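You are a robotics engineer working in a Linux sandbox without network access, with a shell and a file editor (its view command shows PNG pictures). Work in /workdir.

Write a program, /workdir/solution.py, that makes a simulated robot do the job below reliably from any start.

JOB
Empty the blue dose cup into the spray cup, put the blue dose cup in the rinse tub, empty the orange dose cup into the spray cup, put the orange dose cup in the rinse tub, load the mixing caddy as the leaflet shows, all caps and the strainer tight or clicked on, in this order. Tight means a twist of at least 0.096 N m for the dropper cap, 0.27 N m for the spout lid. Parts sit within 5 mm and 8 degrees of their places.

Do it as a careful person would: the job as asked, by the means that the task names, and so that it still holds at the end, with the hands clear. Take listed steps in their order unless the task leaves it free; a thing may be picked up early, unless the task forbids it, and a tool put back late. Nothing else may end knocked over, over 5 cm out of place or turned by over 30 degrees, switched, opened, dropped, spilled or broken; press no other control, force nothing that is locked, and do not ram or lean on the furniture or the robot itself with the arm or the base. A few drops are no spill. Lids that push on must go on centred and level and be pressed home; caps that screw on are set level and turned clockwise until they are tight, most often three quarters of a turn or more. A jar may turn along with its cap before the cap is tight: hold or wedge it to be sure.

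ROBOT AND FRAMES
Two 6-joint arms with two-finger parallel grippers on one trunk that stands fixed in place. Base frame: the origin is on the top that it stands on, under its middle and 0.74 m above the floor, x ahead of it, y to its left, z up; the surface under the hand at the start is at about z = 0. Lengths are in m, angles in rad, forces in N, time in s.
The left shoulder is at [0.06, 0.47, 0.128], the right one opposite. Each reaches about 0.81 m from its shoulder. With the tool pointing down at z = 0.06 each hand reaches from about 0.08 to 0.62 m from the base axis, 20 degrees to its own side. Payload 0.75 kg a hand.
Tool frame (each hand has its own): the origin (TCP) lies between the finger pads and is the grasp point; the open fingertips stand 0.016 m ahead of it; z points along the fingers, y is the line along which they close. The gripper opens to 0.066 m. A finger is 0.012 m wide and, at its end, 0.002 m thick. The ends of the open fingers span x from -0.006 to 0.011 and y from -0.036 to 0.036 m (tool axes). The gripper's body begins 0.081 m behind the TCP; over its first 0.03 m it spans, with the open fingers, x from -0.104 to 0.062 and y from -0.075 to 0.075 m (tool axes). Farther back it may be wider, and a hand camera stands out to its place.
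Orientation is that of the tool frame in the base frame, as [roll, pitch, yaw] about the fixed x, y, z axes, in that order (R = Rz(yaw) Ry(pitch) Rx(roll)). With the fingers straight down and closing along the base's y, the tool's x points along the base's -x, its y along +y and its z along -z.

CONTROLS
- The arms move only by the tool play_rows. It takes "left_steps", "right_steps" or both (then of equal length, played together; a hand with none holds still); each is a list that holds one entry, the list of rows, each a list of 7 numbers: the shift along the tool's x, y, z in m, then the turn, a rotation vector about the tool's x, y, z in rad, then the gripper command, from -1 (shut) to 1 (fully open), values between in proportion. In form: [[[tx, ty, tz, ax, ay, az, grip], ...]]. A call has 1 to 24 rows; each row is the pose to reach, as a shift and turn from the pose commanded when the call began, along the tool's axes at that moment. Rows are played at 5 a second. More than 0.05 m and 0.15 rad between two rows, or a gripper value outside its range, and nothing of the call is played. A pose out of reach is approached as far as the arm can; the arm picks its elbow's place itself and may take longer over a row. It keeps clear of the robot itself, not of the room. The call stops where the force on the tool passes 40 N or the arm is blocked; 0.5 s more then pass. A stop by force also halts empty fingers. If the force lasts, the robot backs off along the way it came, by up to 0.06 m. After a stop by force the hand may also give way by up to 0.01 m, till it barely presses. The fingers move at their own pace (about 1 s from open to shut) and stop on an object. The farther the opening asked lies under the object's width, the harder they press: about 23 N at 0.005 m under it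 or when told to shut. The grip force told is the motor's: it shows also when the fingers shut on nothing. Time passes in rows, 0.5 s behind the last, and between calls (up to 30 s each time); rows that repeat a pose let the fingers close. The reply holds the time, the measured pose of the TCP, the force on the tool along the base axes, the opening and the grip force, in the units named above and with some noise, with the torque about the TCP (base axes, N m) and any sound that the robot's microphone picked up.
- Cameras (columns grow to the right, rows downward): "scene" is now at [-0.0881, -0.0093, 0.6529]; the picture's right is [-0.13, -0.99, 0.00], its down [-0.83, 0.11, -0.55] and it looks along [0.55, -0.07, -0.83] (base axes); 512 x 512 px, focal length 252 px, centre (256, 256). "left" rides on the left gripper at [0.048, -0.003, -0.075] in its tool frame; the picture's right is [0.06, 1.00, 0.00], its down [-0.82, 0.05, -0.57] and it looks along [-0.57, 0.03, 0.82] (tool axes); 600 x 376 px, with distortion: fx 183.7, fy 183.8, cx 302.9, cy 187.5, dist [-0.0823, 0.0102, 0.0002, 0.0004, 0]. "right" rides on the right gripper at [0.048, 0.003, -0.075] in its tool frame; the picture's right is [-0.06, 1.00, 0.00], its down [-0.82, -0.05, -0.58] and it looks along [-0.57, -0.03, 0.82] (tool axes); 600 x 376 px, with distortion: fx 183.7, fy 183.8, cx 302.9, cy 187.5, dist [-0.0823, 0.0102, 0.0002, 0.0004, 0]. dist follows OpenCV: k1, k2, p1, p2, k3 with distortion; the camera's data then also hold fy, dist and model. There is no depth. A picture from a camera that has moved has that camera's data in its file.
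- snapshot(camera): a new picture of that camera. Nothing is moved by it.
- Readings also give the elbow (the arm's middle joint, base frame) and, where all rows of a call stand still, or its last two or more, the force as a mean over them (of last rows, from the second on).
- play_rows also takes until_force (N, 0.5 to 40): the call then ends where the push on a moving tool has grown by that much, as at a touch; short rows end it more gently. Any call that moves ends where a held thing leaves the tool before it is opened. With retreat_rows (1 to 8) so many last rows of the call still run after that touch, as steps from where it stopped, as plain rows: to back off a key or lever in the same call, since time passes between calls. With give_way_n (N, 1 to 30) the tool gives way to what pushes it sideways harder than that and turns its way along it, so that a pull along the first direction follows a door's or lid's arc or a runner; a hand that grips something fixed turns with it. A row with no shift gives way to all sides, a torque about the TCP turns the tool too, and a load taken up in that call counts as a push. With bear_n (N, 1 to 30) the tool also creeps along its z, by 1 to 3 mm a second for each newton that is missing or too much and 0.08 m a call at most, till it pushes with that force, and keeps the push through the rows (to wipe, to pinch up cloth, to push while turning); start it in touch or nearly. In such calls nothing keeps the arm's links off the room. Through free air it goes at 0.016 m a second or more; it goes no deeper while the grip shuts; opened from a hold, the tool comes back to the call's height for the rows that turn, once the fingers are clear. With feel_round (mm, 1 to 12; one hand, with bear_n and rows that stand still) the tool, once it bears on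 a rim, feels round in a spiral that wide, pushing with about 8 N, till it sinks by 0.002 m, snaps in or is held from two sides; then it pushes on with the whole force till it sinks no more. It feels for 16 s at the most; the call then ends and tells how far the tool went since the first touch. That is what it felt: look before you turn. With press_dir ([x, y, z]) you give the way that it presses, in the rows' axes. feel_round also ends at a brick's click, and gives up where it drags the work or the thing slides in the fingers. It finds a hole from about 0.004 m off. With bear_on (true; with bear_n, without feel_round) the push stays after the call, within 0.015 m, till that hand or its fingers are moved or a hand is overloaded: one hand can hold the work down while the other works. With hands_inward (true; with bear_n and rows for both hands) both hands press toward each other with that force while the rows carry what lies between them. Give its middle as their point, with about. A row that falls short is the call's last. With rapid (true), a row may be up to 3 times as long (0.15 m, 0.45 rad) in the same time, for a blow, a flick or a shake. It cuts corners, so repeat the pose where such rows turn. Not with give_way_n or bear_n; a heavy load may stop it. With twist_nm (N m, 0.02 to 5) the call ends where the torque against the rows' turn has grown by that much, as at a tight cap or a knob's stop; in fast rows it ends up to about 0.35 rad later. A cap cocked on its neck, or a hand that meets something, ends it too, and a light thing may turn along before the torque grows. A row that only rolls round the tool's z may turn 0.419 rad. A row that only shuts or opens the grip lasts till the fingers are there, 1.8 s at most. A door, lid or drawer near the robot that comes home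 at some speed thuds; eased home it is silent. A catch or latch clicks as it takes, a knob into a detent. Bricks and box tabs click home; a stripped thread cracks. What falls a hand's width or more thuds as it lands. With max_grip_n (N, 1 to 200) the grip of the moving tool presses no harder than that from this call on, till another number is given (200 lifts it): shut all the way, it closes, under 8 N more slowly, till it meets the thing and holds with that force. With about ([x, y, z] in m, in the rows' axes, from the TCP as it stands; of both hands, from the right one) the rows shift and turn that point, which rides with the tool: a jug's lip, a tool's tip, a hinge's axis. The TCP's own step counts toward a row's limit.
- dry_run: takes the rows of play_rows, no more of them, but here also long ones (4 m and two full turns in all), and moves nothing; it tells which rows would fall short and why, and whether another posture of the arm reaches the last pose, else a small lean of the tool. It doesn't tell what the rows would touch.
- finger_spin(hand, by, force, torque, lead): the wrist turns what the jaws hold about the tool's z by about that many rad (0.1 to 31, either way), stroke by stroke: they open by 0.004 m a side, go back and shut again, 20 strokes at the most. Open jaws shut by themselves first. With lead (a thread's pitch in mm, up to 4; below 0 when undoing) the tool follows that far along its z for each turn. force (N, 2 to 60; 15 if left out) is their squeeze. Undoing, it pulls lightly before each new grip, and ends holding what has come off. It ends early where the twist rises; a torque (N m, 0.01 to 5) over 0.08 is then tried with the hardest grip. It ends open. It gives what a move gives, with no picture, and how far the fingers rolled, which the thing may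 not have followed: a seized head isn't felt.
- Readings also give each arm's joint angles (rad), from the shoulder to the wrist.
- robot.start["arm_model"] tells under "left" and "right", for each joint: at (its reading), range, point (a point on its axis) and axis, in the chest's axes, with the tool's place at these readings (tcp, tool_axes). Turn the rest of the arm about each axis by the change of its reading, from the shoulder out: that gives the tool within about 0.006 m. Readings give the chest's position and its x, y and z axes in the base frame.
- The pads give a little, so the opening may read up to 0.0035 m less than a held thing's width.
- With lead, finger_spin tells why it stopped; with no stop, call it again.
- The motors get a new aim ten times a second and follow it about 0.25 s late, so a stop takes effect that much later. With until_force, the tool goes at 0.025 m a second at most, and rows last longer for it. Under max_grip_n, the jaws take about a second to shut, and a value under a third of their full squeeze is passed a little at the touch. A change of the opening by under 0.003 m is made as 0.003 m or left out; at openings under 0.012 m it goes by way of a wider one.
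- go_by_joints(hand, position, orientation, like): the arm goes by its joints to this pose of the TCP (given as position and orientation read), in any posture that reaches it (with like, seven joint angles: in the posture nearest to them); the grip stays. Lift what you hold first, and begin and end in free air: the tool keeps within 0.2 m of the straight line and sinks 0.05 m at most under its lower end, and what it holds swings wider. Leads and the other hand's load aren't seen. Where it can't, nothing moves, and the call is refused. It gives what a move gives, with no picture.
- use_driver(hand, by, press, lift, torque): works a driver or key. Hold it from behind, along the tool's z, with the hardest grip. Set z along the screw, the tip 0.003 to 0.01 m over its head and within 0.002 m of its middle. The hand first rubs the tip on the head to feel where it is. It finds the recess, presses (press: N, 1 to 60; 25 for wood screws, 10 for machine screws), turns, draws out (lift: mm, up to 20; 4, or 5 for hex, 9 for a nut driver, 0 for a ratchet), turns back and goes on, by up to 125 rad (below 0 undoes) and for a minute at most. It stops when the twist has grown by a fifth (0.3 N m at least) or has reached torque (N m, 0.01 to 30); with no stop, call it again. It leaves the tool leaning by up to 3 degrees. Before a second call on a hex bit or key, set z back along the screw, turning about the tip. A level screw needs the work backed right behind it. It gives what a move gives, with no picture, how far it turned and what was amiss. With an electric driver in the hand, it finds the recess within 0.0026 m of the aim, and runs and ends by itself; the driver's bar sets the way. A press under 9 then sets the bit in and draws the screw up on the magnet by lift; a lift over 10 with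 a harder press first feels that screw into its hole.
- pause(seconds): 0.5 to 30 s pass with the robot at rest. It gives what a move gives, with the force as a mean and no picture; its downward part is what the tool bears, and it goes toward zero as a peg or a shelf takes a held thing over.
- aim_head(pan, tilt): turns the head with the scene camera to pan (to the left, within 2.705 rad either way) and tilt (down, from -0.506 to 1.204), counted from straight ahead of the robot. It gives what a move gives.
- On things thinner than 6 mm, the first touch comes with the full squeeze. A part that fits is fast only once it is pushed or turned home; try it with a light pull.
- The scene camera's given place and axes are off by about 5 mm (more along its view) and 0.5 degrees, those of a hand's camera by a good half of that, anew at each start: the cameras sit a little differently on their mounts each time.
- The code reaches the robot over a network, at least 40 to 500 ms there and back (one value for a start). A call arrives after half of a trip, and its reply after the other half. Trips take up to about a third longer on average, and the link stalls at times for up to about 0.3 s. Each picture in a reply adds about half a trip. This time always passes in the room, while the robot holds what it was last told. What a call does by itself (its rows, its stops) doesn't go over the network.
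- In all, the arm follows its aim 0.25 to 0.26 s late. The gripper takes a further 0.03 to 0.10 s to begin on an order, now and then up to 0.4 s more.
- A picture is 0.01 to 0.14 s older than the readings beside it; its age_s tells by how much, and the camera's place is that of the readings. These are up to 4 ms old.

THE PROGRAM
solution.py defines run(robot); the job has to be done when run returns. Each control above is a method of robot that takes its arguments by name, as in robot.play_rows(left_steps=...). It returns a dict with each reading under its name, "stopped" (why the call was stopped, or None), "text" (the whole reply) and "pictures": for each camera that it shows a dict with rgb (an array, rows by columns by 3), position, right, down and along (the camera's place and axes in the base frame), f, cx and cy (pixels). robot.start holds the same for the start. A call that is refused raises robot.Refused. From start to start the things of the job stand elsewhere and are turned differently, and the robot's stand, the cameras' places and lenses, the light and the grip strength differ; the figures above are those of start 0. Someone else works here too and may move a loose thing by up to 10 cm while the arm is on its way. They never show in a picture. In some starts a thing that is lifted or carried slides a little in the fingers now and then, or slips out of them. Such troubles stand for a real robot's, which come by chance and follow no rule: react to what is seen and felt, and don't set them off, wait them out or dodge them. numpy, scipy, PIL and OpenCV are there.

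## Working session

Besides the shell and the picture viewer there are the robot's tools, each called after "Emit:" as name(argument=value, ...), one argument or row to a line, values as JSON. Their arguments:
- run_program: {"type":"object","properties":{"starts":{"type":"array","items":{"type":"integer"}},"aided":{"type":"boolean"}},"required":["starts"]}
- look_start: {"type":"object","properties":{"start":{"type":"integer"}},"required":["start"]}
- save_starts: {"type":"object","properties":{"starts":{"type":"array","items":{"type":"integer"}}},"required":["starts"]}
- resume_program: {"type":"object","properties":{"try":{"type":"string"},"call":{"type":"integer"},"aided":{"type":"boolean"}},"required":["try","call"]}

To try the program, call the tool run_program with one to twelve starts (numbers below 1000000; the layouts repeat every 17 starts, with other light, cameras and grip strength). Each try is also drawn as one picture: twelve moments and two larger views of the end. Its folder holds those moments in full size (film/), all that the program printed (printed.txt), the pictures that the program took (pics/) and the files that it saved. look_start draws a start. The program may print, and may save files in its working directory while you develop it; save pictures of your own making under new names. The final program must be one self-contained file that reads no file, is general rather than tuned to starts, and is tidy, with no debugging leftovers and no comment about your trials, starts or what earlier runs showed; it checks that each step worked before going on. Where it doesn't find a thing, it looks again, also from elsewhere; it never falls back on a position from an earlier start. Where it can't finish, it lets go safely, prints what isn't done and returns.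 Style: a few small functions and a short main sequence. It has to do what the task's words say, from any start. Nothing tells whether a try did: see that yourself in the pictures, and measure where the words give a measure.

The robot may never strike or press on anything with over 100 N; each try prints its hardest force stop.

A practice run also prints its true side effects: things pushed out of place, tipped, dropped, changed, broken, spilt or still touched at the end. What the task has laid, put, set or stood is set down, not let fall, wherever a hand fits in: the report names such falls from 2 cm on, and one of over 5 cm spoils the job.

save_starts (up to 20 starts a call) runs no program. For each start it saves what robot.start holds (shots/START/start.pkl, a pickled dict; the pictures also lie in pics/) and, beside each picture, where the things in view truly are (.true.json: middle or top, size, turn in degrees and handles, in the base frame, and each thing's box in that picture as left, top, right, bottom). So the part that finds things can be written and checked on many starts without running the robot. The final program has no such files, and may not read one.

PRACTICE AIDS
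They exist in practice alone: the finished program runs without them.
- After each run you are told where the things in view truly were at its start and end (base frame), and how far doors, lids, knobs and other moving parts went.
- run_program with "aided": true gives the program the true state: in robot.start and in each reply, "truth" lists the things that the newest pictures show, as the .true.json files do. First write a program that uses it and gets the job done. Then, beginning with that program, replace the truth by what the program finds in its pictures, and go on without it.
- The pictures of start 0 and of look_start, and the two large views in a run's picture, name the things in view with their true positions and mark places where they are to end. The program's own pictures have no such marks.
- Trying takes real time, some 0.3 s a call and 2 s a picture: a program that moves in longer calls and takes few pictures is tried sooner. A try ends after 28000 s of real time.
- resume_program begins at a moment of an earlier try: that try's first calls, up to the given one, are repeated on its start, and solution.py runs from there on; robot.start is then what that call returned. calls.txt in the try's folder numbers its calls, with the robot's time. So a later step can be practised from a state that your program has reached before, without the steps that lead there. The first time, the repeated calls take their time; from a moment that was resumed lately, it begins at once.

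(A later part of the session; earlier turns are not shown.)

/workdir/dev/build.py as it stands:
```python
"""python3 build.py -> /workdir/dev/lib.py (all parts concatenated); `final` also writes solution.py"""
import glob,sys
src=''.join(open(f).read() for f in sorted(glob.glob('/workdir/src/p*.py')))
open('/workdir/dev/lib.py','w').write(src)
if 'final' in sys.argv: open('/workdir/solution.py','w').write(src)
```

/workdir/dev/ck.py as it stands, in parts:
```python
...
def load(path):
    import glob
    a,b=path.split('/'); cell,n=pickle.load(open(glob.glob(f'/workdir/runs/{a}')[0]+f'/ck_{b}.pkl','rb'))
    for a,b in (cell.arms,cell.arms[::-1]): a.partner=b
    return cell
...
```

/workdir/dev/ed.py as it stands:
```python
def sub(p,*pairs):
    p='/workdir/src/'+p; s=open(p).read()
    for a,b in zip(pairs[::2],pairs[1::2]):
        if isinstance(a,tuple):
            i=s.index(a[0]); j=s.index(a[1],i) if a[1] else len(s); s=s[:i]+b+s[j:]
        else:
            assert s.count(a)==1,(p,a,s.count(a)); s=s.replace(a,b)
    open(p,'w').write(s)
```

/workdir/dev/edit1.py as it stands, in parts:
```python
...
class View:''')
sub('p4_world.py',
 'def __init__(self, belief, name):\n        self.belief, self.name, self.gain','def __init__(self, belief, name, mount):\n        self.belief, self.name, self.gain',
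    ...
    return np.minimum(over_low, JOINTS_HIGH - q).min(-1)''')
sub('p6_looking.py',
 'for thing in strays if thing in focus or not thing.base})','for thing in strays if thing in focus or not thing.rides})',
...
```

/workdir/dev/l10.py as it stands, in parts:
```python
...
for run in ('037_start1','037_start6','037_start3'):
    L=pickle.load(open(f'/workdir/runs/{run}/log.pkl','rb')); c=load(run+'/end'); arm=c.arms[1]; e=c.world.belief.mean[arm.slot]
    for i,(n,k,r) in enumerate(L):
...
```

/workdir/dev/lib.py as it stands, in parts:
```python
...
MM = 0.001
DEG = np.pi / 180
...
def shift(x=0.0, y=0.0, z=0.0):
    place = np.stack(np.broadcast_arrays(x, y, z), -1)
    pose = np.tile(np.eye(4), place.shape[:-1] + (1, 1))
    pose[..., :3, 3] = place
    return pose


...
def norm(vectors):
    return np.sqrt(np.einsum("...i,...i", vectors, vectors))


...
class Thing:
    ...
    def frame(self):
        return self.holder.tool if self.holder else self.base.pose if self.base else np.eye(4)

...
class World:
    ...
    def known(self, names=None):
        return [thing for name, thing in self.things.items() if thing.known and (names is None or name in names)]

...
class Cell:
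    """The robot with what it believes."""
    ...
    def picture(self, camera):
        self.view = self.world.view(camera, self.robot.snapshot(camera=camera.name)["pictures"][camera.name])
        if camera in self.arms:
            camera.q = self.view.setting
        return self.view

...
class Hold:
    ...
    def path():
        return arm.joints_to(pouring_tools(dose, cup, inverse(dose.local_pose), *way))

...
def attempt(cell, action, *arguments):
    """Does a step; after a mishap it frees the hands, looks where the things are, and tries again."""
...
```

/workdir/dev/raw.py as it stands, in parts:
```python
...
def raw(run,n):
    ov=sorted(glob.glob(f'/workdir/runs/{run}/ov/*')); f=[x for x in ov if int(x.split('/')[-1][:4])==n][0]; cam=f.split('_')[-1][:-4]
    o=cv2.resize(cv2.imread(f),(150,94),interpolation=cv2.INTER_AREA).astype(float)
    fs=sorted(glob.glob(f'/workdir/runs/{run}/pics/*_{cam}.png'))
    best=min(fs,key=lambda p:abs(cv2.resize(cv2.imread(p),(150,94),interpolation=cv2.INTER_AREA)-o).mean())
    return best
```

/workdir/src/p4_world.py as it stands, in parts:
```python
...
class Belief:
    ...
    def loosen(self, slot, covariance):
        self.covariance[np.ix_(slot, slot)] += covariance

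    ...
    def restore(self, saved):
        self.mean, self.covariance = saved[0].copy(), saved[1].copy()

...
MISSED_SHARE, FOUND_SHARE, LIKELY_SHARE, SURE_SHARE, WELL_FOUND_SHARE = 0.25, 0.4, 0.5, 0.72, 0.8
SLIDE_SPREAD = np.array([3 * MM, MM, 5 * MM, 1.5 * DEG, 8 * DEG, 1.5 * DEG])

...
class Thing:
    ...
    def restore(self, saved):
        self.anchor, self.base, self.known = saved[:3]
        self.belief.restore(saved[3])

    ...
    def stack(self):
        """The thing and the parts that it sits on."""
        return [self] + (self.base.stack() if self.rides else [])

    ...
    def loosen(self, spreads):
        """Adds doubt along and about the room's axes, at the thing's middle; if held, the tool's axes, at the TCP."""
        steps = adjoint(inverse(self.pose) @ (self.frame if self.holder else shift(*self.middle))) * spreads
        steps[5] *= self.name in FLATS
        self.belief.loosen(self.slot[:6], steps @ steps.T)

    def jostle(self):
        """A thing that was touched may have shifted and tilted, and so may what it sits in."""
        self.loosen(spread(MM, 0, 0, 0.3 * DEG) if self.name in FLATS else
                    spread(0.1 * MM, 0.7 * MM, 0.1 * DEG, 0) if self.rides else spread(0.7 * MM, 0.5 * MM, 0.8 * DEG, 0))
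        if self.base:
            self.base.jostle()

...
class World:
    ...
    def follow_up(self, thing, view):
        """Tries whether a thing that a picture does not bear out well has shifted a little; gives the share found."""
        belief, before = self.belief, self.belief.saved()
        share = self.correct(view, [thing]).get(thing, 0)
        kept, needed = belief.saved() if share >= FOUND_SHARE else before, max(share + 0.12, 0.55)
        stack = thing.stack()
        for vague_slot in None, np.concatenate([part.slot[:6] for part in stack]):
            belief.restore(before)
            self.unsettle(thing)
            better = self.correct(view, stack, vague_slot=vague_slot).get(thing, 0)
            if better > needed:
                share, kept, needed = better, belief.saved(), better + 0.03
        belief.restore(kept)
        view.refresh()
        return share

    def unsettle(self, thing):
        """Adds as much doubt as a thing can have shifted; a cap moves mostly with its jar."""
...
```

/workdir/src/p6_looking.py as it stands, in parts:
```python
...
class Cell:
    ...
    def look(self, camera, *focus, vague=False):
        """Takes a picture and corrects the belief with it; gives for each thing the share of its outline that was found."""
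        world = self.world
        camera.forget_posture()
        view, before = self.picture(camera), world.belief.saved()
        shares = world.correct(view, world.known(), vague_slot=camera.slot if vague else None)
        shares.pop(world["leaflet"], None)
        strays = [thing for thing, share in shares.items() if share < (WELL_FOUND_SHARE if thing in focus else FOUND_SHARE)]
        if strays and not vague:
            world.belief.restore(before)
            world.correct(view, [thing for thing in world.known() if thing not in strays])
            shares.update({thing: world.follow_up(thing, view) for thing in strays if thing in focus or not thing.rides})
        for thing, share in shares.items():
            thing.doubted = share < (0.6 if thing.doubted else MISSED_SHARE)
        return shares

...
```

```bash
cd /workdir/src; cat p5_motion.py; sed -n 1,200p p2_shapes.py | sed -n '/class ClearCup/,/^class Block/p'
```

```text
# ---------------------------------------------------------------- moving an arm

STIFFNESS = np.array([43, 265, 227, 10, 37, 10])
HOME = np.array([0, -0.45, 1.65, 0, 1.9, 0])


def subdivided(waypoints, pace):
    """The joint waypoints after the first, with more between them so that the tool steps no farther than the pace."""
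    steps = []
    for start, end in zip(waypoints[:-1], waypoints[1:]):
        tools = link_poses(np.linspace(start, end, 9))[2]
        ways = gap(tools[:-1], tools[1:])
        count = 8 * max(norm(ways[:, :3]).max(), norm(ways[:, 3:]).max() / 3, np.abs(end - start).max() / 50) / pace
        steps.append(np.linspace(start, end, int(count) + 2)[1:])
    return np.concatenate(steps)


def straight(start, end, spacing=0.01):
    """Poses on the straight way from one pose to another, the first left out."""
    way = gap(start, end)
    count = int(max(norm(way[:3]), norm(way[3:]) / 8) / spacing) + 1
    return start @ nudge(np.linspace(0, 1, count + 1)[1:, None] * way)


def told_tool(reply, side):
    return pose_of(reply[side + "_position"], Rotation.from_euler("xyz", reply[side + "_orientation"]).as_matrix())


class Arm(ArmModel):
    """Drives an arm so that it comes to rest where it should, in spite of its joints' friction."""

    def __init__(self, robot, belief, name):
        super().__init__(belief, name, inverse(told_tool(robot.start, name)) @ told_camera(robot.start["pictures"][name]))
        self.robot, self.opening, self.learned, self.snaps = robot, OPENING, np.zeros((2, 6)), 0
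        self.read(robot.start)
        self.partner = self.command = self.stopped = self.grip = None

    def read(self, reply):
        self.q = joints_for(inverse(self.told_shoulder) @ told_tool(reply, self.name))
        self.width, self.reply = reply[self.name + "_width"], reply
        self.snaps += "snap" in reply["text"].partition("heard:")[2]

    def nominal_tool(self, q):
        return self.told_shoulder @ link_poses(q)[2]

    def take_command(self):
        """Makes the robot's commanded pose known again by commanding the pose that the arm has."""
        self.command = np.minimum(self.q, JOINTS_HIGH + 0.03)
        tool = self.nominal_tool(self.command)
        with suppress(self.robot.Refused):
            self.read(self.robot.go_by_joints(hand=self.name, position=tool[:3, 3].tolist(), like=self.reply[self.name + "_joint angles"],
                                              orientation=Rotation.from_matrix(tool[:3, :3]).as_euler("xyz").tolist()))

    def send(self, commands, **options):
        """Plays joint commands as rows; false if the robot stopped on the way."""
        commands = subdivided([self.command, *commands], 0.044)
        for first in range(0, len(commands), 24):
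            batch = commands[first:first + 24]
            rows = np.c_[gap(self.nominal_tool(self.command), self.nominal_tool(batch)), np.full(len(batch), 2 * self.opening / OPENING - 1)]
            self.read(self.robot.play_rows(**{self.name + "_steps": [rows.tolist()]}, **options))
            self.partner.read(self.reply)
            self.command = batch[-1]
            if self.reply["stopped"] or "out of reach" in self.reply["text"]:
                self.stopped = self.reply["stopped"] or "out of reach"
                self.take_command()
                return False
        return True

    def is_near_body(self, q, opening):
        """Whether the hand comes so near the robot's own body that the robot may refuse to go there."""
        hand = np.concatenate([carry(pose, shape.skin) for shape, pose in self.bodies(q, opening)[:-2]], -2)
        return clearance(hand, FIXTURES).min(-1) < 0.039

    def is_allowed(self, tool, opening, spare):
        """Asks whether the robot would let the hand take a pose, with some room to spare."""
        if not self.is_near_body(self.joints_to(tool), opening):
            return True
        if abs(self.width - opening) > 4 * MM:
            self.set_fingers(opening)
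        nearer = shift(*spare * unit((self.told_shoulder - tool)[:3, 3] * (1, 1, 0))) @ tool
        row = [*gap(self.nominal_tool(self.command), self.nominal_tool(self.joints_to(nearer))), 2 * opening / OPENING - 1]
        return "no clear posture" not in self.robot.dry_run(**{self.name + "_steps": [[row]]})["text"]

    def lead(self, q, way):
        """How far a command has to lie beyond each joint to move it down (-1), to hold it (0) or to move it up (1)."""
        shoulder = max(0.015 * np.sin(q[1] + q[2]) + 0.018 * np.sin(q[1] + UPPER_BEND), 0.004)
        sag = np.array([0, -shoulder, -0.008, 0, 0, 0]) + self.learned[0]
        friction = np.array([0.003, 0.9 * shoulder, 0.008, 0.002, 0.003, 0.003]) + self.learned[1]
        return sag + way * friction

    def jacobian(self):
        """Shift and turn of the TCP, in the base's axes, for each joint."""
        tools = self.nominal_tool(self.q + 1e-6 * np.eye(7, 6))
        return np.kron(np.eye(2), tools[-1, :3, :3]) @ gap(tools[-1], tools[:-1]).T / 1e-6

    def follow(self, waypoints, pace=0.035, free=True, push=None, **options):
        """Goes through joint waypoints. In free air it learns the friction; in touch it can keep pushing with a force."""
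        bias = 0 if push is None else self.jacobian()[:3].T @ push / STIFFNESS
        least = np.array([0.5, 0.7, 0.7, 1, 1, 2]) * (0.001 if push is None else 0.004)
        way, previous, commands = np.zeros(6), self.q, []
        for q in subdivided([self.q, *waypoints], pace):
            moves = np.abs(q - previous) > least
            way, previous = np.where(moves, np.sign(q - previous), way), np.where(moves, q, previous)
            commands.append(q + self.lead(q, way) + bias)
        arrived = self.send(commands + commands[-1:] * 2 + [q + self.lead(q, 0) + bias], **options)
        if arrived and free and push is None:
            self.learned = np.clip(self.learned + np.array([0.3 * way ** 2, 0.12 * way]) * (q - self.q), [[-0.04], [-0.003]], [[0.04], [0.004]])
        return arrived

    def go(self, waypoints, pace, **options):
        if not self.follow(waypoints, pace, **options):
            raise Trouble(f"the {self.name} arm was stopped: {self.stopped}")

    def glide(self, tool, pace=0.02, **options):
        """Moves the tool on a straight line."""
        path = self.joints_to(straight(self.tool, tool, min(pace, 0.01)))
        if (limit_room(path) < -0.05).any():
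            raise Trouble(f"the {self.name} arm cannot reach there")
        self.go(path, pace, **options)

    def settle(self, tool, tolerance, point=(0, 0, 0), pace=0.02):
        """Goes straight to a pose and corrects until a point of the tool is near enough to where it should be; height counts half."""
        for _ in range(6):
            self.glide(tool, pace)
            miss = carry(self.tool, np.array([point])) - carry(tool, np.array([point]))
            if norm(miss[0] * (1, 1, 0.5)) < tolerance and norm(gap(tool, self.tool)[3:]) < 15 * tolerance:
                break

    def set_fingers(self, opening, force=200):
        self.opening = np.clip(opening, 0, OPENING)
        self.send([self.command] * 4, max_grip_n=force)


def limit_room(q):
    """How far joints stay inside their limits; an elbow that is too straight counts less, as it hardly moves the hand."""
    over_low = np.maximum(q - JOINTS_LOW, (q - JOINTS_LOW) * (1, 1, 0.25, 1, 1, 1))
    return np.minimum(over_low, JOINTS_HIGH - q).min(-1)


def room(world, arm, q, width=None, load=None, without=()):
    """For each set of joint readings, the gap between the arm, with a load (thing, pose in the tool), and all else."""
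    bodies = arm.bodies(q, max(arm.width, arm.opening) if width is None else width)[:-1]
    points = [carry(pose, shape.skin) for shape, pose in bodies]
    padding = [np.full(len(shape.skin), 0 if i < len(FINGERS) else 5 * MM) for i, (shape, _) in enumerate(bodies)]
    without = [*without, world.load_of(arm)]
    if load:
        points.append(carry(arm.tool_at(q) @ load[1], load[0].shape.skin))
        padding.append(np.zeros(len(load[0].shape.skin)))
        without.append(load[0])
    points = np.concatenate(points, -2)
    gaps = np.minimum(clearance(points, world.bodies(without) + arm.partner.bodies()), points[..., 2] - world.unseen_height)
    return (np.minimum(gaps, TABLE_HIGH[0] - points[..., 0]) - np.concatenate(padding)).min(-1)


def effort(start, end):
    return norm((end - start) * (1, 1, 0.8, 0.4, 0.4, 0.2))


def levelled(arm, path, load_pose):
    """A joint path with the tool turned as little as is needed to keep its load upright."""
    tools = arm.tool_at(path)
    loads = tools @ load_pose
    righting = Rotation.from_rotvec(unit(np.cross(loads[:, :3, 2], UP)) * tilt_of(loads)[:, None])
    return arm.joints_to(pose_of(tools[:, :3, 3], righting.as_matrix() @ tools[:, :3, :3]))


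def detours(arm, goal):
    """Ways round, the short ones first: up from the start, in toward the arm's easy reach, and out and down to the goal."""
    random, ends, routes = np.random.default_rng(0), arm.tool_at(np.array([arm.q, goal])), []
    shoulder = arm.told_shoulder[:3, 3]
    easy = shoulder + 0.36 * unit((ends[:, :3, 3].mean(0) - shoulder) * (1, 1, 0)) + 0.08 * UP
    for _ in range(300):
        lifted = shift(z=random.uniform(0, 0.16, 2)) @ ends
        drawn_in = shift(*(random.random() * (random.normal(easy, 0.05) - lifted[:, :3, 3])).T) @ lifted
        stops = arm.joints_to(np.array([lifted[0], *drawn_in, lifted[1]]))
        routes.append([q for q in stops if random.random() < 0.65 and limit_room(q) > -0.05] or [HOME])
    yield from sorted(routes, key=lambda route: effort(np.array([arm.q, *route]), np.array([*route, goal])).sum())


def plan_path(world, arm, goal, load, wanted):
    """A joint path to a goal that keeps a cup upright and, but for its ends, keeps a wanted gap to everything."""
    if limit_room(goal) < -0.05:
        return None
    margin = room(world, arm, np.array([arm.q, goal]), load=load) - 2 * MM
    if margin[1] < -8 * MM:
        return None
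    for route in chain([[]], detours(arm, goal)):
        path = subdivided([arm.q, *route, goal], 0.02)
        if load and load[0].name in OPEN_CUPS:
            path = levelled(arm, path, load[1])
            if limit_room(path).min() < -0.05 or np.abs(np.diff([arm.q, *path], axis=0)).max() > 0.5:
                continue
        places = arm.tool_at(path)[:, :3, 3]
        from_ends = norm(places[:, None] - [arm.tool[:3, 3], places[-1]])
        needed = np.minimum((margin + 0.2 * np.maximum(from_ends - 0.01, 0)).min(-1), wanted)
        if all((room(world, arm, path[first::4], load=load) >= needed[first::4]).all() for first in range(min(4, len(path)))):
            return path if load and load[0].name in OPEN_CUPS else [*route, goal]
    return None


def travel(world, arm, *goals):
    """Moves an arm by its joints, round all that stands in the way, to the first of some goals that it can get to."""
    load = world.load_of(arm) and (world.load_of(arm), world.load_of(arm).local_pose)
    for wanted, goal in product((0.02, 0.007), goals):
        path = plan_path(world, arm, goal, load, wanted)
        if path is not None:
            return arm.go(path, 0.022 if load or wanted < 0.02 else 0.035)
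    raise Trouble(f"no clear way for the {arm.name} arm")


def viewpoints(world, arm, target, distance, earlier, side):
    """Joint readings from which the hand's camera sees a point, from a given side, and if possible unlike earlier ones."""
    tilt, heading, roll, farther = grid(np.array([5, 20, 35, 50, 62, 75]) * DEG, np.arange(0, 360, 30) * DEG,
                                        np.arange(0, 360, 45) * DEG, [1, 1.4, 2]).T
    q = arm.joints_to(shift(*target) @ turn(Z, heading) @ turn(Y, np.pi - tilt) @ turn(Z, roll) @ shift(-0.02, 0, -distance * farther))
    costs = effort(arm.q, q) + 8 * farther + np.where((limit_room(q) > 0.05) & (np.abs(q[:, 3::2]) < (1.7, 2.3)).all(-1), 0, np.inf)
    if side is not None:
        costs[unit(arm.camera_at(q)[:, :3, 3] - target) @ side < 0.65] = np.inf
    if len(earlier):
        costs -= 2 * norm(q[:, None] - np.array(earlier)).min(-1).clip(0, 1.5)
    bodies = [(shape, pose) for shape, pose in world.bodies() + arm.partner.bodies()
              if shape.distance(carry(inverse(pose), target[None])) > 0.012]
    for candidate in q[cheapest(costs)]:
        if not hidden(arm.camera_at(candidate)[:3, 3], target[None], bodies, 0.01)[0] and room(world, arm, candidate) > 0.02:
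            yield candidate
class ClearCup(Lathe):
    """A cup of which mostly the white paint in it shows."""

    def __init__(self, radius, height, level):
        super().__init__((0, 0, 0, CLEAR), (radius, 0, 1, CLEAR), (radius, height, 0, CLEAR), (0, height, 0, CLEAR))
        self.opaque = Lathe((0, 0, 0, WHITE), (radius - 0.3, 0, 2, WHITE), (radius - 0.3, level, 0, WHITE), (0, level, 0, WHITE))

    def outline(self, eye):
        paint, wall = self.opaque.outline(eye), super().outline(eye)
        depth = self.opaque.height - paint["point"][:, 2]
        paint["liquid"] = depth < 1e-6
        return np.concatenate([paint[paint["liquid"] | (depth > 0.006)], wall[wall["point"][:, 2] > self.opaque.height + 0.015]])


class Capped(Lathe):
    """A jar with a cap that reaches down to a height."""

    def __init__(self, jar, cap, foot):
        rings = [ring for ring in zip(jar.r, jar.z, jar.colours) if ring[1] < foot] + [(jar.r[-2], foot, cap.colours[0])]
        rings += list(zip(cap.r, foot + cap.z, cap.colours))[1:]
        super().__init__(*((r / MM, z / MM, 0, colour) for r, z, colour in rings))
        self.jar, self.cap, self.foot = jar, cap, foot

    def outline(self, eye):
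        jar, cap = self.jar.outline(eye), self.cap.outline(eye - UP * self.foot)
        cap["point"] += UP * self.foot
        return np.concatenate([jar[jar["point"][:, Z] < self.foot], cap])


class Block:
```

```bash
cd /workdir/dev; cat > rp.py <<'E'
# offline replay of a logged run from a checkpoint
from dv import *
import glob,os,copy
class End(BaseException): pass
class Refused(Exception): pass
class Replay:
    Refused=Refused
    def __init__(s,run,n):
        s.d=f'/workdir/runs/{run}'; s.log=pickle.load(open(s.d+'/log.pkl','rb')); s.n=n; s.start=s.log[0][2]
        s.files=sorted((f for f in glob.glob(s.d+'/pics/*.png') if not os.path.basename(f).startswith('000_')),key=lambda f:int(os.path.basename(f).split('_')[0]))
        s.snaps=[i for i,l in enumerate(s.log) if l[0]=='snapshot']
    def __getattr__(s,name):
        if name.startswith('__'): raise AttributeError(name)
        def f(**k):
            if s.n+1>=len(s.log): raise End('log over')
            if s.log[s.n+1][0]!=name: raise End(f'diverged at {s.n+1}: {name} vs {s.log[s.n+1][0]}')
            s.n+=1; r=dict(s.log[s.n][2])
            if name=='snapshot': r['pictures']={k['camera']:s.picture(s.n)}
            return r
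        return f
    def picture(s,n):
        f=s.files[s.snaps.index(n)]; p=json.load(open(f[:-3]+'json')); p['rgb']=cv2.imread(f)[...,::-1].copy(); return p
def resume(run,step):
    cell,n=pickle.load(open(f'/workdir/runs/{run}/ck_{step}.pkl','rb')); R=Replay(run,n); cell.robot=R
    for a in cell.arms: a.robot=R
    for a,b in (cell.arms,cell.arms[::-1]): a.partner=b
    return cell,R
def frozen(cell,*more):
    R=cell.robot; cell.robot=None; st=cell.steps; cell.steps=None; v=cell.view; cell.view=None
    for a in cell.arms: a.robot=None
    s=pickle.dumps((cell,*more)); cell.robot=R; cell.steps=st; cell.view=v
    for a in cell.arms: a.robot=R
    return s
E
python3 - <<'E'
import sys; sys.path.insert(0,'/workdir/dev')
from rp import *
R=Replay('042_start38',0); print(len(R.files),len(R.snaps),R.files[:3],R.snaps[:3],R.files[-1],R.snaps[-1])
cell,R=resume('042_start38',13); print(cell.steps[0])
E
cat ../src/p9_job.py ../src/p8_closing.py
```

```text
266 266 ['/workdir/runs/042_start38/pics/006_scene.png', '/workdir/runs/042_start38/pics/009_left.png', '/workdir/runs/042_start38/pics/012_left.png'] [5, 7, 9] /workdir/runs/042_start38/pics/1033_right.png 967
('put the spray cup in the caddy', <function put at 0x7f1525226de0>, <lib.Thing object at 0x7f153e340b50>, Seat(base=<lib.Thing object at 0x7f1525169be0>, offset=array([[ 1.   ,  0.   ,  0.   , -0.038],
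       [ 0.   ,  1.   ,  0.   ,  0.   ],
       [ 0.   ,  0.   ,  1.   ,  0.008],
       [ 0.   ,  0.   ,  0.   ,  1.   ]]), depth=0.024))


# ---------------------------------------------------------------- the job

TRIES = 6


def height_over_floor(world, thing):
    skin = carry(thing.pose, thing.shape.skin)
    return (skin[:, Z] - world.floor_under(skin)).min()


def park(cell, thing):
    """Puts a held thing down by touch, on a free seat if it can get there."""
    world, arm = cell.world, thing.holder
    with suppress(Trouble):
        seat = turned_seat(world, arm, thing, stopover(world, thing, 0)[0])
        travel(world, arm, arm.joints_to(tool_for(thing, seat, 0.025)))
    height = height_over_floor(world, thing) + 5 * MM
    with suppress(Trouble):
        lower(thing, Seat(None, shift(z=-height) @ thing.pose, height))
    with suppress(Trouble):
        let_go(cell, thing)
    thing.doubted = True
    with suppress(Trouble):
        find(cell, thing)


def recover(cell, keep_load):
    """Frees the hands from what they touch and takes them out of the way, with a load that they still have or after parking it."""
    world = cell.world
    for arm in sorted(cell.arms, key=lambda arm: -arm.tool[2, 3]):
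        load = world.load_of(arm)
        if load and arm.width < 0.6 * arm.grip.width:
            load.put(shift(z=-height_over_floor(world, load)) @ load.pose, spread(4 * MM, 2 * MM, 3 * DEG, 0))
            load.doubted, load = True, None
        with suppress(Trouble):
            if load and keep_load:
                load.loosen(SLIDE_SPREAD)
                raised = arm.joints_to(shift(z=0.04) @ arm.tool)
                travel(world, arm, *(raised * (share, 1, 1, 1, 1, 1) for share in (0.4, 0.7, 1)))
                cell.look(arm, load)
            elif not load and room(world, arm, arm.q) < 0.01:
                back_off(arm, max(arm.width + 0.014, arm.opening))
    cell.rest()
    for arm in cell.arms:
        if world.load_of(arm) and not keep_load:
            park(cell, world.load_of(arm))


def review(cell, needed):
    """Looks for the things that a step needs if they are in doubt, and for all others that pictures did not bear out."""
    for thing in list(cell.world.things.values()):
        if thing in needed and not thing.known or thing.doubted and not thing.holder:
            try:
                find(cell, thing)
            except Trouble:
                if thing in needed:
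                    raise
    cell.rest()


def attempt(cell, action, *arguments):
    """Does a step; after a mishap it frees the hands, looks where the things are, and tries again."""
    things = [item.base if isinstance(item, Seat) else item for item in arguments]
    for failures in range(TRIES):
        cell.world.whim = max(failures - 1, 0)
        try:
            if failures:
                recover(cell, keep_load=failures % 3)
            review(cell, things)
            return action(cell, *arguments)
        except (Trouble, cell.robot.Refused) as trouble:
            reason = trouble
            for thing in things:
                thing.doubted = True
    raise Trouble(reason)


def steps_of_job(world):
    """The steps in their order, each as its words, an action and the action's arguments."""
    cup, caddy, tub = world["spray cup"], world["caddy"], world["rinse tub"]
    seats = {name: Seat(caddy, shift(x, y, floor), caddy.shape.height - floor) for name, (x, y, _, floor) in HOLES.items()}
    seats.update({name: Seat(tub, shift(x, 0, FLOOR_HEIGHTS[tub.name])) for name, x in zip(DOSE_CUPS, (0.035, -0.035))})

    def placing(name, action=put):
        return f"{action.__name__} the {name} in the {seats[name].base.name}", action, world[name], seats[name]

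    for name in DOSE_CUPS:
        yield f"empty the {name}", empty, world[name], cup, seats[name]
        yield placing(name)
    for jars in BOTTLES, [cup.name]:
        yield from map(placing, jars)
        for name in jars:
            yield f"screw the {THREADS[name].cap} on the {name}", close, world[name], world[THREADS[name].cap]
            yield placing(name, keep)
    spout = SHAPES["capped spray cup"].height
    yield "click the strainer in", click_on, world["strainer"], Seat(cup, shift(z=spout - 8.5 * MM), 8.5 * MM)
    yield "click the dust cap on", click_on, world["dust cap"], Seat(cup, shift(z=spout - 9 * MM), 18 * MM)
    yield from (placing(name, keep) for name in seats)


def run(robot):
    cell = Cell(robot)
    steps = list(steps_of_job(cell.world))
    try:
        survey(cell)
        while steps:
            attempt(cell, *steps[0][1:])
            steps.pop(0)
    except (Trouble, robot.Refused) as trouble:
        with suppress(robot.Refused):
            recover(cell, keep_load=False)
        print(f"Giving up, as {trouble}. Not done: " + "; ".join(step[0] for step in steps))
    cell.rest()


# ---------------------------------------------------------------- screwing and clicking

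STROKE_AZIMUTHS, FEED_PER_AZIMUTH = 11, 0.12 * MM


def side_grips(name, heights):
    return [grip for height in heights for grip in grips(name, height, 8, (60, 50, 70, 80, -60, -70, -80, -90))]


def twist_grips(name, height, depth):
    return grips(name, height, depth, (0, 10, -10, 20, -20), slack=10) + grips(name, height, depth, (30, -30), cost=1.2, slack=10)


SIDE_GRIPS = {"reducer": side_grips("reducer", (55, 80, 105)), "gloss": side_grips("gloss", (45, 62, 80)),
              "paint": side_grips("paint", (38, 48, 60)), "spray cup": side_grips("spray cup", (38, 47, 56))}
TWIST_GRIPS = {**{name: twist_grips(name, 12, 8) for name in DROPPER_CAPS},
               "spout lid": twist_grips("spout lid", 7, 9)}


def longest_run(fine):
    """The longest row of fine azimuths, clockwise."""
    runs = np.split(np.arange(2 * len(fine)), np.nonzero(~np.tile(fine, 2))[0])
    return max((run[fine[run % len(fine)]] for run in runs), key=len)[::-1] % len(fine)


def twist_choices(world, arm, jar, cap):
    """For each grip on a cap: joint readings at all azimuths, which of them are possible, and the arm's surface there."""
    for grip in TWIST_GRIPS[cap.name]:
        q = arm.joints_to(cap.pose @ AZIMUTHS @ grip.pose)
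        fine = limit_room(q) > 0
        if fine.sum() > 2:
            fine[fine] = room(world, arm, q[fine], grip.opening, without=[jar, cap]) > 1.5 * MM
            yield grip, fine, np.concatenate([carry(pose, shape.skin) for shape, pose in arm.bodies(q, grip.opening)[:-1]], -2)


def side_holds(world, arm, jar, cap):
    """The least awkward ways to hold a jar by its side, a few for each grip."""
    for grip in SIDE_GRIPS[jar.name]:
        tools = jar.pose @ AZIMUTHS @ grip.pose
        q = arm.joints_to(np.array([tools, tools @ shift(z=-0.04)]))
        fine = np.nonzero((limit_room(q) > 0).all(0))[0]
        if len(fine):
            fine = fine[room(world, arm, q[:, fine], grip.opening, without=[jar, cap]).min(0) > 1.5 * MM]
        for azimuth in fine[np.argsort(posture_cost(q[0, fine]))][:5:2]:
            yield Hold(arm, grip, AZIMUTHS[azimuth] @ grip.pose), q[0, azimuth]


def plan_twist(world, jar, cap):
    """One arm's hold on a jar and the other's on its cap that leave room for long strokes."""
    best = (-np.inf, None, None)
    for twister, holder in (world.arms, world.arms[::-1]):
        choices = list(twist_choices(world, twister, jar, cap))
        for hold, q in side_holds(world, holder, jar, cap):
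            bodies = holder.bodies(q, hold.grip.width)[:-1]
            for grip, fine, skin in choices:
                costs = grip.cost + posture_cost(q) / 2 + world.whims()
                if 2 * np.log(np.clip(len(longest_run(fine)), 1, STROKE_AZIMUTHS)) - costs <= best[0]:
                    continue
                gaps = np.zeros(len(fine))
                gaps[fine] = clearance(skin[fine], bodies).min(-1)
                for margin, bonus in ((25 * MM, 0), (15 * MM, -0.7), (7 * MM, -2)):
                    run = longest_run(gaps > margin)[:STROKE_AZIMUTHS]
                    score = 2 * np.log(len(run)) - costs + bonus if len(run) > 2 else -np.inf
                    if score > best[0]:
                        best = score, hold, Hold(twister, grip, AZIMUTHS[run] @ grip.pose)
    return best


def entry_to(world, cap, twist):
    """The azimuth of a twisting hold, and the slant, at which the hand has most room to come and go."""
    number, slant = grid(np.arange(len(twist.poses)), np.array([0, 20, -20, 35, -35, 50, -50]) * DEG).T
    tools = cap.pose @ twist.poses[number.astype(int)]
    q = twist.arm.joints_to(tools @ standoff(np.array([[0.02], [0.05]]), slant))
    gaps = np.minimum(room(world, twist.arm, q, twist.grip.opening, without=[cap]), 8 * MM + 0.3 * np.minimum(limit_room(q), 0)).min(0)
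    best = np.argmax(gaps - 2 * MM * np.abs(slant) - 0.03 * MM * np.abs(number - number.mean()))
    return int(number[best]), slant[best]


def swing(cap, twist, goal):
    """Turns the open hand round the cap to one of its azimuths."""
    q = twist.arm.joints_to(cap.pose @ twist.poses)
    now = effort(twist.arm.q, q).argmin()
    twist.arm.go(q[np.linspace(now, goal, abs(goal - now) + 1).round().astype(int)], 0.03)


def stroke(cell, cap, twist, count, upright, torque):
    """Grips the cap and turns it through a number of azimuths, easing it toward a pose; true if its torque was reached."""
    arm = twist.arm
    swing(cap, twist, 0)
    confirm(cell, arm, cap)
    arm.settle(cap.pose @ twist.poses[0], 1.2 * MM)
    squeeze(arm, cap, twist.grip)
    way_back = gap(cap.pose, upright) * (1, 1, 0, 1, 1, 0)
    way_back *= min(0.7, 2 * MM / (norm(way_back[:2]) + 1e-9))
    shares = np.linspace(0, 1, count + 1)[1:, None]
    tools = cap.pose @ nudge(shares * way_back) @ shift(z=-FEED_PER_AZIMUTH * np.arange(count)) @ twist.poses[1:count + 1]
    resisted = not arm.follow(subdivided([arm.q, *arm.joints_to(tools)], 0.032)[:21], free=False, twist_nm=torque)
    if resisted and "torque" not in arm.stopped:
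        raise Trouble(f"the {arm.name} arm was stopped: {arm.stopped}")
    arm.follow([arm.q], free=False)
    arm.set_fingers(twist.grip.opening)
    cap.turned += count * 10 * DEG
    cap.jostle()
    confirm(cell, arm, cap)
    return resisted


def screw_on(cell, jar, cap):
    """Holds a jar with one hand and turns the cap on it with the other, until it resists in two strokes running."""
    world, upright = cell.world, along(cap.pose[:3, 3], jar.pose[:3, 2], cap.pose[:3, 0])
    _, hold, twist = plan_twist(world, jar, cap)
    if not hold:
        raise Trouble(f"there is no room for both hands at the {jar.name}")
    approach(cell, jar, hold)
    squeeze(hold.arm, jar, hold.grip)
    jar.jostle()
    entry, twist.slant = entry_to(world, cap, twist)
    approach(cell, cap, Hold(twist.arm, twist.grip, twist.poses[entry], twist.slant))
    resisted, enough = 0, cap.turned + 1200 * DEG
    while resisted < 2 and cap.turned < enough:
        count = min(len(twist.poses) - 1, 3 if resisted else STROKE_AZIMUTHS)
        resisted = (resisted + 1) * stroke(cell, cap, twist, count, upright, THREADS[jar.name].torque)
    swing(cap, twist, entry)
    for hand in twist, hold:
        back_off(hand.arm, hand.grip.opening, hand.slant)
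        world.unsettle(jar)
        cell.look(hand.arm, jar, cap)
        cell.rest(hand.arm)
    overlap = jar.shape.height - Seat(jar, np.eye(4)).miss(cap)[Z]
    if resisted < 2 or (cap.turned < 270 * DEG and overlap < THREADS[jar.name].tight - 2.5 * MM):
        raise Trouble(f"the {cap.name} does not get tight")


def close(cell, jar, cap):
    """Sets a cap on its jar, where both hands can get at it, and screws it tight; the two are then one thing."""
    world, overlap = cell.world, THREADS[jar.name].loose
    seat = Seat(jar, shift(z=jar.shape.height - overlap), overlap)

    def cost():
        with imagined(cap, seat):
            return 5.5 - plan_twist(world, jar, cap)[0]

    if cap.base is not jar:
        cap.turned = 0
        if not cap.holder:
            make_room(cell, jar, cost)
    if not cap.turned:
        put(cell, cap, seat)
    screw_on(cell, jar, cap)
    jar.name = "capped " + jar.name
    world.unsettle(jar)
    del world.things[cap.name]


def press(cell, part, snapped):
    """Pushes on a part's top with the shut fingertips, harder and harder until it has snapped home."""
    world = cell.world
    holds = [shift(z=part.shape.height) @ turn(Y, np.pi + lean * DEG) @ FINGERTIPS for lean in (0, 12, -12, 24, -24)]
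    costs = np.array([[holding_costs(world, arm, part, Seat(None, part.pose), hold, AJAR) + number / 2
                       for number, hold in enumerate(holds)] for arm in world.arms])
    if not np.isfinite(costs.min()):
        raise Trouble(f"neither hand can press on the {part.name}")
    side, number, azimuth = np.unravel_index(costs.argmin(), costs.shape)
    arm, hold = world.arms[side], AZIMUTHS[azimuth] @ holds[number]
    hover(cell, arm, part, hold)
    for force in 8, 14, 19, 24, 28:
        home = snapped()
        arm.go([arm.joints_to(shift(z=-2 * MM) @ part.pose @ hold)], 0.004, push=-force * UP)
        if home:
            break
    part.jostle()
    lift_off(cell, arm)


def click_on(cell, part, seat):
    """Sets a part in its place and presses it home."""
    before = cell.arms[0].snaps

    def snapped():
        return cell.arms[0].snaps > before

    put(cell, part, seat)
    press(cell, part, snapped)
    if not (snapped() or inspect(cell, part) > SURE_SHARE and seat.miss(part)[Z] < -2 * MM):
        raise Trouble(f"the {part.name} does not click on")
```

```bash
cd /workdir/dev; export OMP_NUM_THREADS=1; mkdir -p /tmp/held; cat > cap1.py <<'E'
from rp import *
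runs=sys.argv[2:]; steps=[int(x) for x in sys.argv[1].split(',')]
_look=Cell.look
def look(self,camera,*focus,vague=False):
    held=[t for t in self.world.known() if t.holder]
    s=frozen(self,camera,focus) if held else None
    sh=_look(self,camera,*focus,vague=vague)
    if held and held[0] in sh:
        t=held[0]; open(f'/tmp/held/{run}_{self.robot.n}.pkl','wb').write(pickle.dumps((s,run,self.robot.n,t.name,sh[t],t.local_pose)))
        print(run,self.robot.n,t.name,'own' if camera is t.holder else 'other','%.2f'%sh[t],flush=True)
    return sh
Cell.look=look
for run in runs:
  for step in steps:
    try:
        cell,R=resume(run,step); attempt(cell,*cell.steps[0][1:])
    except (End,Trouble) as e: print(run,step,'END',e)
E
(python3 cap1.py 13 042_start{22,33,34,36,37,38} > /tmp/c1.txt 2>&1 & python3 cap1.py 13 042_start{40,41,42,43,44,47} > /tmp/c2.txt 2>&1; wait); cat /tmp/c1.txt /tmp/c2.txt | awk '{printf "%s %s %s %s | ", substr($1,10),$2,$5,$6} END{print ""}'; du -sh /tmp/held
```

```text
22 853 own 0.88 | 22 855 own 0.85 | 22 861 other 0.75 | 33 777 own 0.91 | 33 780 own 0.91 | 33 788 other 0.89 | 34 745 own 0.90 | 34 748 own 0.91 | 34 755 other 0.88 | 36 730 own 0.56 | 36 733 own 0.81 | 36 740 other 0.65 | 37 707 own 0.89 | 37 711 own 0.82 | 37 715 other 0.81 | 38 742 own 0.53 | 38 745 own 0.49 | 38 754 other 0.42 | 38 13 hand can | 40 784 own 0.81 | 40 786 own 0.81 | 40 793 other 0.76 | 41 749 own 0.81 | 41 751 own 0.86 | 41 756 other 0.77 | 42 734 own 0.78 | 42 736 own 0.80 | 42 741 other 0.83 | 43 705 own 0.82 | 43 707 own 0.83 | 43 716 other 0.76 | 44 767 own 0.92 | 44 769 own 0.85 | 44 775 other 0.56 | 47 732 own 0.90 | 47 734 own 0.88 | 47 742 other 0.89 | 
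10M	/tmp/held
```

```bash
cd /workdir/dev; export OMP_NUM_THREADS=1; cp -r ../src ../bak/src_042; cp lib.py ../bak/lib_042.py; (python3 cap1.py 0,1,2,3,4,5,6,7,9,11,14,16,17 042_start{22,33} > /tmp/c1.txt 2>&1 & python3 cap1.py 0,1,2,3,4,5,6,7,9,11,14,16,17 042_start{40,36} > /tmp/c2.txt 2>&1; wait); cat /tmp/c1.txt /tmp/c2.txt | awk '{k=$3" "$4; if($3=="END"){print; next} a[substr($1,10)" "k]=a[substr($1,10)" "k]" "$(NF-1)":"$NF} END{for(k in a)print k,a[k]}' | sed 's/own://g; s/other:/o/g; s/0\.//g' | sort | cut -c1-200; du -sh /tmp/held
```

```text
042_start22 1 END diverged at 146: snapshot vs play_rows
042_start22 14 END diverged at 1010: go_by_joints vs play_rows
042_start22 3 END diverged at 185: snapshot vs play_rows
042_start33 1 END diverged at 153: snapshot vs play_rows
042_start33 14 END diverged at 908: go_by_joints vs play_rows
042_start33 3 END diverged at 189: snapshot vs play_rows
042_start36 1 END diverged at 151: snapshot vs play_rows
042_start36 11 END diverged at 684: go_by_joints vs play_rows
042_start36 14 END diverged at 871: go_by_joints vs play_rows
042_start36 3 END diverged at 191: snapshot vs play_rows
042_start36 9 END diverged at 536: go_by_joints vs play_rows
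042_start40 1 END diverged at 160: snapshot vs play_rows
042_start40 14 END diverged at 1067: go_by_joints vs play_rows
042_start40 3 END diverged at 196: snapshot vs play_rows
22 black cap  84 84 o78
22 blue cap  95 91 o90
22 blue dose  98 1.00 96 90
22 dust cap  90 95 o85
22 gloss other  o78
22 gloss own  88 85
22 orange cap  1.00 92 o88
22 orange dose  1.00 98 96 90
22 paint other  o88
22 paint own  83 86
22 reducer other  o94
22 reducer own  78 84
22 spout lid  54 52 o70
22 strainer other  o56
22 strainer own  94 90
33 black cap  88 97 o84
33 blue cap  89 87 o72
33 blue dose  96 1.00 1.00 88
33 dust cap  94 1.00 o92 91 o87 92 o84 90 o85
33 gloss other  o89
33 gloss own  67 86
33 orange cap  92 86 o95
33 orange dose  1.00 1.00 1.00 98
33 paint other  o90
33 paint own  86 85 87 88
33 reducer other  o97
33 reducer own  82 84
33 spout lid  92 91 o92
33 strainer other  o72
33 strainer own  83 83
36 black cap  66 69 o90
36 blue cap  91 93 o97
36 blue dose  1.00 85 90 83
36 dust cap  89 78 70 o62 o82 o74 o88 o84 o77 o94 o76 o41 o84 o41 o80 o67 94 o1.00 94 90 91 o43 88 o50 84 o66
36 gloss other  o89
36 gloss own  82 90
36 orange cap  91 95 o92
36 orange dose  98 98 96 98 o97 o98
36 paint other  o83
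36 paint own  82 90
36 reducer other  o78
36 reducer own  73 74
36 spout lid  46 46 o54
36 strainer other  o83 o08 o78 o61 o78 o77 o84 o75 o90 o42 o43 o52 o40 o54 o50 o41 o63
36 strainer own  90 63 70 86 67 70 66 68 69 66 67 70 86 95 86 88 84 86 90 86 86 91 96
40 black cap  85 91 o80
40 blue cap  86 83 o75
40 blue dose  1.00 1.00 1.00 88 o85 o83
40 dust cap  91 90 o62 84 o79
40 gloss other  o85
40 gloss own  87 87
40 orange cap  95 91 o88
40 orange dose  1.00 1.00 1.00 92 1.00
40 paint other  o96
40 paint own  82 83 90 81
40 reducer other  o91
40 reducer own  89 70 83 87
40 spout lid  89 85 o76
40 strainer other  o86
40 strainer own  84 86
71M	/tmp/held
```

```bash
cd /workdir/dev; export OMP_NUM_THREADS=1; cat > bs1.py <<'E'
from rp import *
from collections import defaultdict
part=int(sys.argv[1]); F=sorted(glob.glob('/tmp/held/*.pkl')); RP={}
only=sys.argv[2:] 
res=defaultdict(list); t0=time.time(); seen=defaultdict(int)
for f in F:
    s,run,n,name,share,ref=pickle.load(open(f,'rb'))
    if only and name not in only: continue
    seen[run,name]+=1
    if seen[run,name]>4 or n%2!=part: continue
    R=RP.get(run) or RP.setdefault(run,Replay(run,0))
    out=[]
    for drop in 0,8,13:
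        cell,camera,focus=pickle.loads(s); cell.robot=R; R.n=n-1; t=cell.world[name]
        up=t.frame[:3,:3].T@UP*(1,0,1)
        t.anchor=shift(*up*drop*MM)@t.anchor
        sh=cell.look(camera,*focus).get(t,0); e=norm((t.local_pose-ref)[:3,3])*1000
        out.append((sh,e))
    own=camera is t.holder
    bad=[e>3 for _,e in out]; res[name,own].append(bad)
    if any(bad): print(run[9:],n,name,'own' if own else 'other','%.2f'%share,' '.join('%.2f/%.1f'%o for o in out),flush=True)
for k,v in sorted(res.items()): print('SUM',k,len(v),np.sum(v,0))
print(time.time()-t0)
E
(python3 bs1.py 0 > /tmp/c1.txt 2>&1 & python3 bs1.py 1 > /tmp/c2.txt 2>&1; wait); cat /tmp/c1.txt /tmp/c2.txt | sort -k3 | cut -c1-100
```

```text
141.96598887443542
169.65315508842468
SUM ('gloss', False) 1 [0 1 0]
SUM ('strainer', False) 2 [0 0 0]
SUM ('strainer', False) 2 [0 1 1]
SUM ('reducer', False) 3 [0 2 2]
SUM ('gloss', False) 3 [0 3 3]
SUM ('paint', False) 3 [0 3 3]
SUM ('gloss', True) 2 [0 0 1]
SUM ('paint', True) 3 [0 0 0]
SUM ('strainer', True) 3 [0 1 1]
SUM ('reducer', True) 3 [0 1 2]
SUM ('gloss', True) 6 [0 0 1]
SUM ('strainer', True) 6 [0 1 2]
SUM ('reducer', True) 7 [0 0 0]
SUM ('paint', True) 8 [0 0 0]
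22 664 black cap other 0.78 0.78/0.0 0.53/7.7 0.00/12.6
40 651 black cap other 0.80 0.80/0.0 0.00/7.7 0.00/12.7
33 612 black cap other 0.84 0.84/0.0 0.93/5.2 0.93/4.8
36 586 black cap other 0.90 0.90/0.0 0.00/7.9 0.00/12.9
36 578 black cap own 0.66 0.66/0.0 0.62/4.9 0.32/13.0
36 580 black cap own 0.69 0.69/0.0 0.70/0.8 0.62/4.4
33 457 blue cap other 0.72 0.72/0.0 0.58/7.6 0.53/12.6
40 509 blue cap own 0.86 0.86/0.0 0.85/0.6 0.64/3.6
40 143 blue dose cup own 0.88 0.88/0.0 0.90/0.2 0.86/4.2
SUM ('dust cap', False) 1 [0 0 0]
SUM ('black cap', False) 1 [0 1 1]
SUM ('blue cap', False) 1 [0 1 1]
SUM ('orange cap', False) 2 [0 0 0]
SUM ('orange cap', False) 2 [0 0 0]
SUM ('blue cap', False) 3 [0 0 0]
SUM ('dust cap', False) 3 [0 2 1]
SUM ('black cap', False) 3 [0 3 3]
SUM ('blue cap', True) 1 [0 0 0]
SUM ('black cap', True) 2 [0 0 0]
SUM ('orange cap', True) 3 [0 0 0]
SUM ('dust cap', True) 5 [0 0 0]
SUM ('orange cap', True) 5 [0 0 0]
SUM ('dust cap', True) 6 [0 0 0]
SUM ('black cap', True) 6 [0 1 2]
SUM ('blue cap', True) 7 [0 0 1]
SUM ('spray cup', False) 6 [0 3 4]
SUM ('spray cup', False) 6 [0 4 4]
SUM ('spray cup', True) 10 [0 3 4]
SUM ('spray cup', True) 14 [0 2 2]
SUM ('blue dose cup', True) 12 [0 0 1]
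SUM ('blue dose cup', True) 4 [0 0 0]
SUM ('orange dose cup', True) 7 [0 0 0]
SUM ('orange dose cup', True) 9 [0 0 1]
36 1476 dust cap other 0.62 0.62/0.0 0.70/3.2 0.70/3.3
40 1232 dust cap other 0.62 0.62/0.0 0.90/3.0 0.91/2.9
22 242 gloss other 0.78 0.78/0.0 0.43/8.0 0.83/0.8
40 283 gloss other 0.85 0.85/0.0 0.51/8.0 0.45/12.9
33 247 gloss other 0.89 0.89/0.0 0.56/7.5 0.50/12.4
36 257 gloss other 0.89 0.89/0.0 0.56/7.9 0.42/12.9
33 240 gloss own 0.67 0.67/0.0 0.65/1.4 0.31/13.1
40 277 gloss own 0.87 0.87/0.0 0.87/0.6 0.65/5.7
SUM ('spout lid', False) 4 [0 3 3]
SUM ('spout lid', True) 3 [0 1 2]
SUM ('spout lid', True) 5 [0 2 4]
40 190 orange dose cup own 0.92 0.92/0.0 0.92/0.1 0.79/5.5
36 293 paint other 0.83 0.83/0.0 0.53/7.5 0.55/12.9
22 281 paint other 0.88 0.88/0.0 0.59/8.0 0.50/12.9
33 283 paint other 0.90 0.90/0.0 0.77/7.8 0.81/12.9
22 215 reducer other 0.94 0.94/0.0 0.49/8.0 0.47/13.1
33 215 reducer other 0.97 0.97/0.0 0.49/7.9 0.50/12.9
40 221 reducer own 0.70 0.70/0.0 0.65/0.5 0.26/12.9
36 217 reducer own 0.74 0.74/0.0 0.20/8.0 0.19/13.0
36 779 spout lid other 0.54 0.54/0.0 0.32/8.3 0.87/3.2
22 903 spout lid other 0.70 0.70/0.0 0.75/4.7 0.79/5.0
33 825 spout lid other 0.92 0.92/0.0 0.52/7.9 0.43/13.0
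36 773 spout lid own 0.46 0.46/0.0 0.31/7.8 0.35/12.8
36 771 spout lid own 0.46 0.46/0.0 0.45/1.2 0.37/11.5
22 898 spout lid own 0.52 0.52/0.0 0.45/7.7 0.33/12.8
22 895 spout lid own 0.54 0.54/0.0 0.55/0.6 0.41/6.7
40 823 spout lid own 0.85 0.85/0.0 0.30/7.9 0.31/12.9
33 820 spout lid own 0.91 0.91/0.0 0.91/0.2 0.34/13.0
38 754 spray cup other 0.42 0.42/0.0 0.45/8.0 0.70/13.1
44 775 spray cup other 0.56 0.56/0.0 0.74/3.9 0.76/4.1
36 740 spray cup other 0.65 0.65/0.0 0.66/4.6 0.68/4.8
22 861 spray cup other 0.75 0.75/0.0 0.49/8.1 0.51/13.1
41 756 spray cup other 0.77 0.77/0.0 0.72/2.8 0.66/4.5
37 715 spray cup other 0.81 0.81/0.0 0.47/7.9 0.43/12.9
42 741 spray cup other 0.83 0.83/0.0 0.56/8.0 0.47/13.0
47 742 spray cup other 0.89 0.89/0.0 0.48/8.0 0.43/13.0
38 745 spray cup own 0.49 0.49/0.0 0.33/8.0 0.38/13.0
38 742 spray cup own 0.53 0.53/0.0 0.59/4.6 0.56/5.0
36 730 spray cup own 0.56 0.56/0.0 0.29/9.6 0.32/14.6
34 745 spray cup own 0.90 0.90/0.0 0.56/5.4 0.53/10.7
34 748 spray cup own 0.91 0.91/0.0 0.58/8.1 0.61/8.9
33 780 spray cup own 0.91 0.91/0.0 0.92/0.2 0.49/12.9
36 1017 strainer other 0.08 0.08/0.0 0.95/13.7 0.97/13.8
36 1103 strainer own 0.67 0.67/0.0 0.18/8.0 0.08/13.0
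36 1008 strainer own 0.70 0.70/0.0 0.29/19.7 0.69/15.2
33 959 strainer own 0.83 0.83/0.0 0.79/0.7 0.18/12.9
```

```bash
cd /workdir/dev; export OMP_NUM_THREADS=1; python3 - <<'E'
from ed import sub
sub('p4_world.py','''        stack = thing.stack()
        for vague_slot in None, np.concatenate([part.slot[:6] for part in stack]):
            belief.restore(before)
            self.unsettle(thing)
            better''','''        stack = thing.stack()
        guesses = [(0, None), (0, np.concatenate([part.slot[:6] for part in stack]))] + [(drop, None) for drop in SLIDES if thing.holder]
        for drop, vague_slot in guesses:
            belief.restore(before)
            if drop:
                thing.slide(drop)
            else:
                self.unsettle(thing)
            better''',
'''    def jostle(self):
''','''    def slide(self, drop):
        """Supposes that it has slid down between the fingers by about so much."""
        way = self.frame[Z, :3] * (-drop, 0, -drop)
        self.belief.mean[self.slot[:3]] += way @ self.anchor[:3, :3]
        self.loosen(SLIDE_SPREAD / 3)

    def jostle(self):
''',
'''SLIDE_SPREAD = np.array([3 * MM, MM, 5 * MM, 1.5 * DEG, 8 * DEG, 1.5 * DEG])''','''SLIDE_SPREAD, SLIDES = np.array([3 * MM, MM, 5 * MM, 1.5 * DEG, 8 * DEG, 1.5 * DEG]), np.arange(4, 17, 3) * MM''')
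sub('p6_looking.py','''if share < (WELL_FOUND_SHARE if thing in focus else FOUND_SHARE)]''','''if share < (WELL_FOUND_SHARE if thing in focus or thing.holder else FOUND_SHARE)]''')
E
python3 build.py; (python3 bs1.py 0 > /tmp/c1.txt 2>&1 & python3 bs1.py 1 > /tmp/c2.txt 2>&1; wait); cat /tmp/c1.txt /tmp/c2.txt | grep -v SUM | sort -k3 | cut -c1-100
```

```text
215.2782962322235
265.6488811969757
22 664 black cap other 0.78 0.77/0.0 0.87/1.4 0.00/12.6
40 651 black cap other 0.80 0.80/0.0 0.00/7.7 0.00/12.7
33 612 black cap other 0.84 0.84/0.0 0.93/5.2 0.93/4.8
36 586 black cap other 0.90 0.90/0.0 0.00/7.9 0.00/12.9
36 578 black cap own 0.66 0.66/0.0 0.62/4.9 0.70/1.6
33 457 blue cap other 0.72 0.75/0.0 0.57/7.6 0.79/9.5
36 1476 dust cap other 0.62 0.59/0.1 0.70/3.2 0.70/3.3
40 1232 dust cap other 0.62 0.89/3.1 0.90/3.0 0.91/2.9
33 283 paint other 0.90 0.90/0.0 0.93/2.9 0.81/12.9
36 779 spout lid other 0.54 0.88/3.3 0.85/3.2 0.87/3.2
22 903 spout lid other 0.70 0.91/4.5 0.90/4.1 0.92/4.1
36 771 spout lid own 0.46 0.87/2.8 0.87/2.9 0.37/11.5
22 895 spout lid own 0.54 0.88/2.8 0.89/2.7 0.41/6.7
38 754 spray cup other 0.42 0.96/10.0 0.95/10.0 0.70/13.1
38 745 spray cup own 0.49 0.90/26.5 0.33/8.0 0.38/13.0
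38 742 spray cup own 0.53 0.86/27.6 0.59/4.6 0.56/5.0
36 730 spray cup own 0.56 0.56/0.0 0.29/9.6 0.32/14.6
36 1017 strainer other 0.08 0.08/0.0 0.95/13.7 0.97/13.8
36 1008 strainer own 0.70 0.70/0.0 0.71/15.0 0.72/12.7
```

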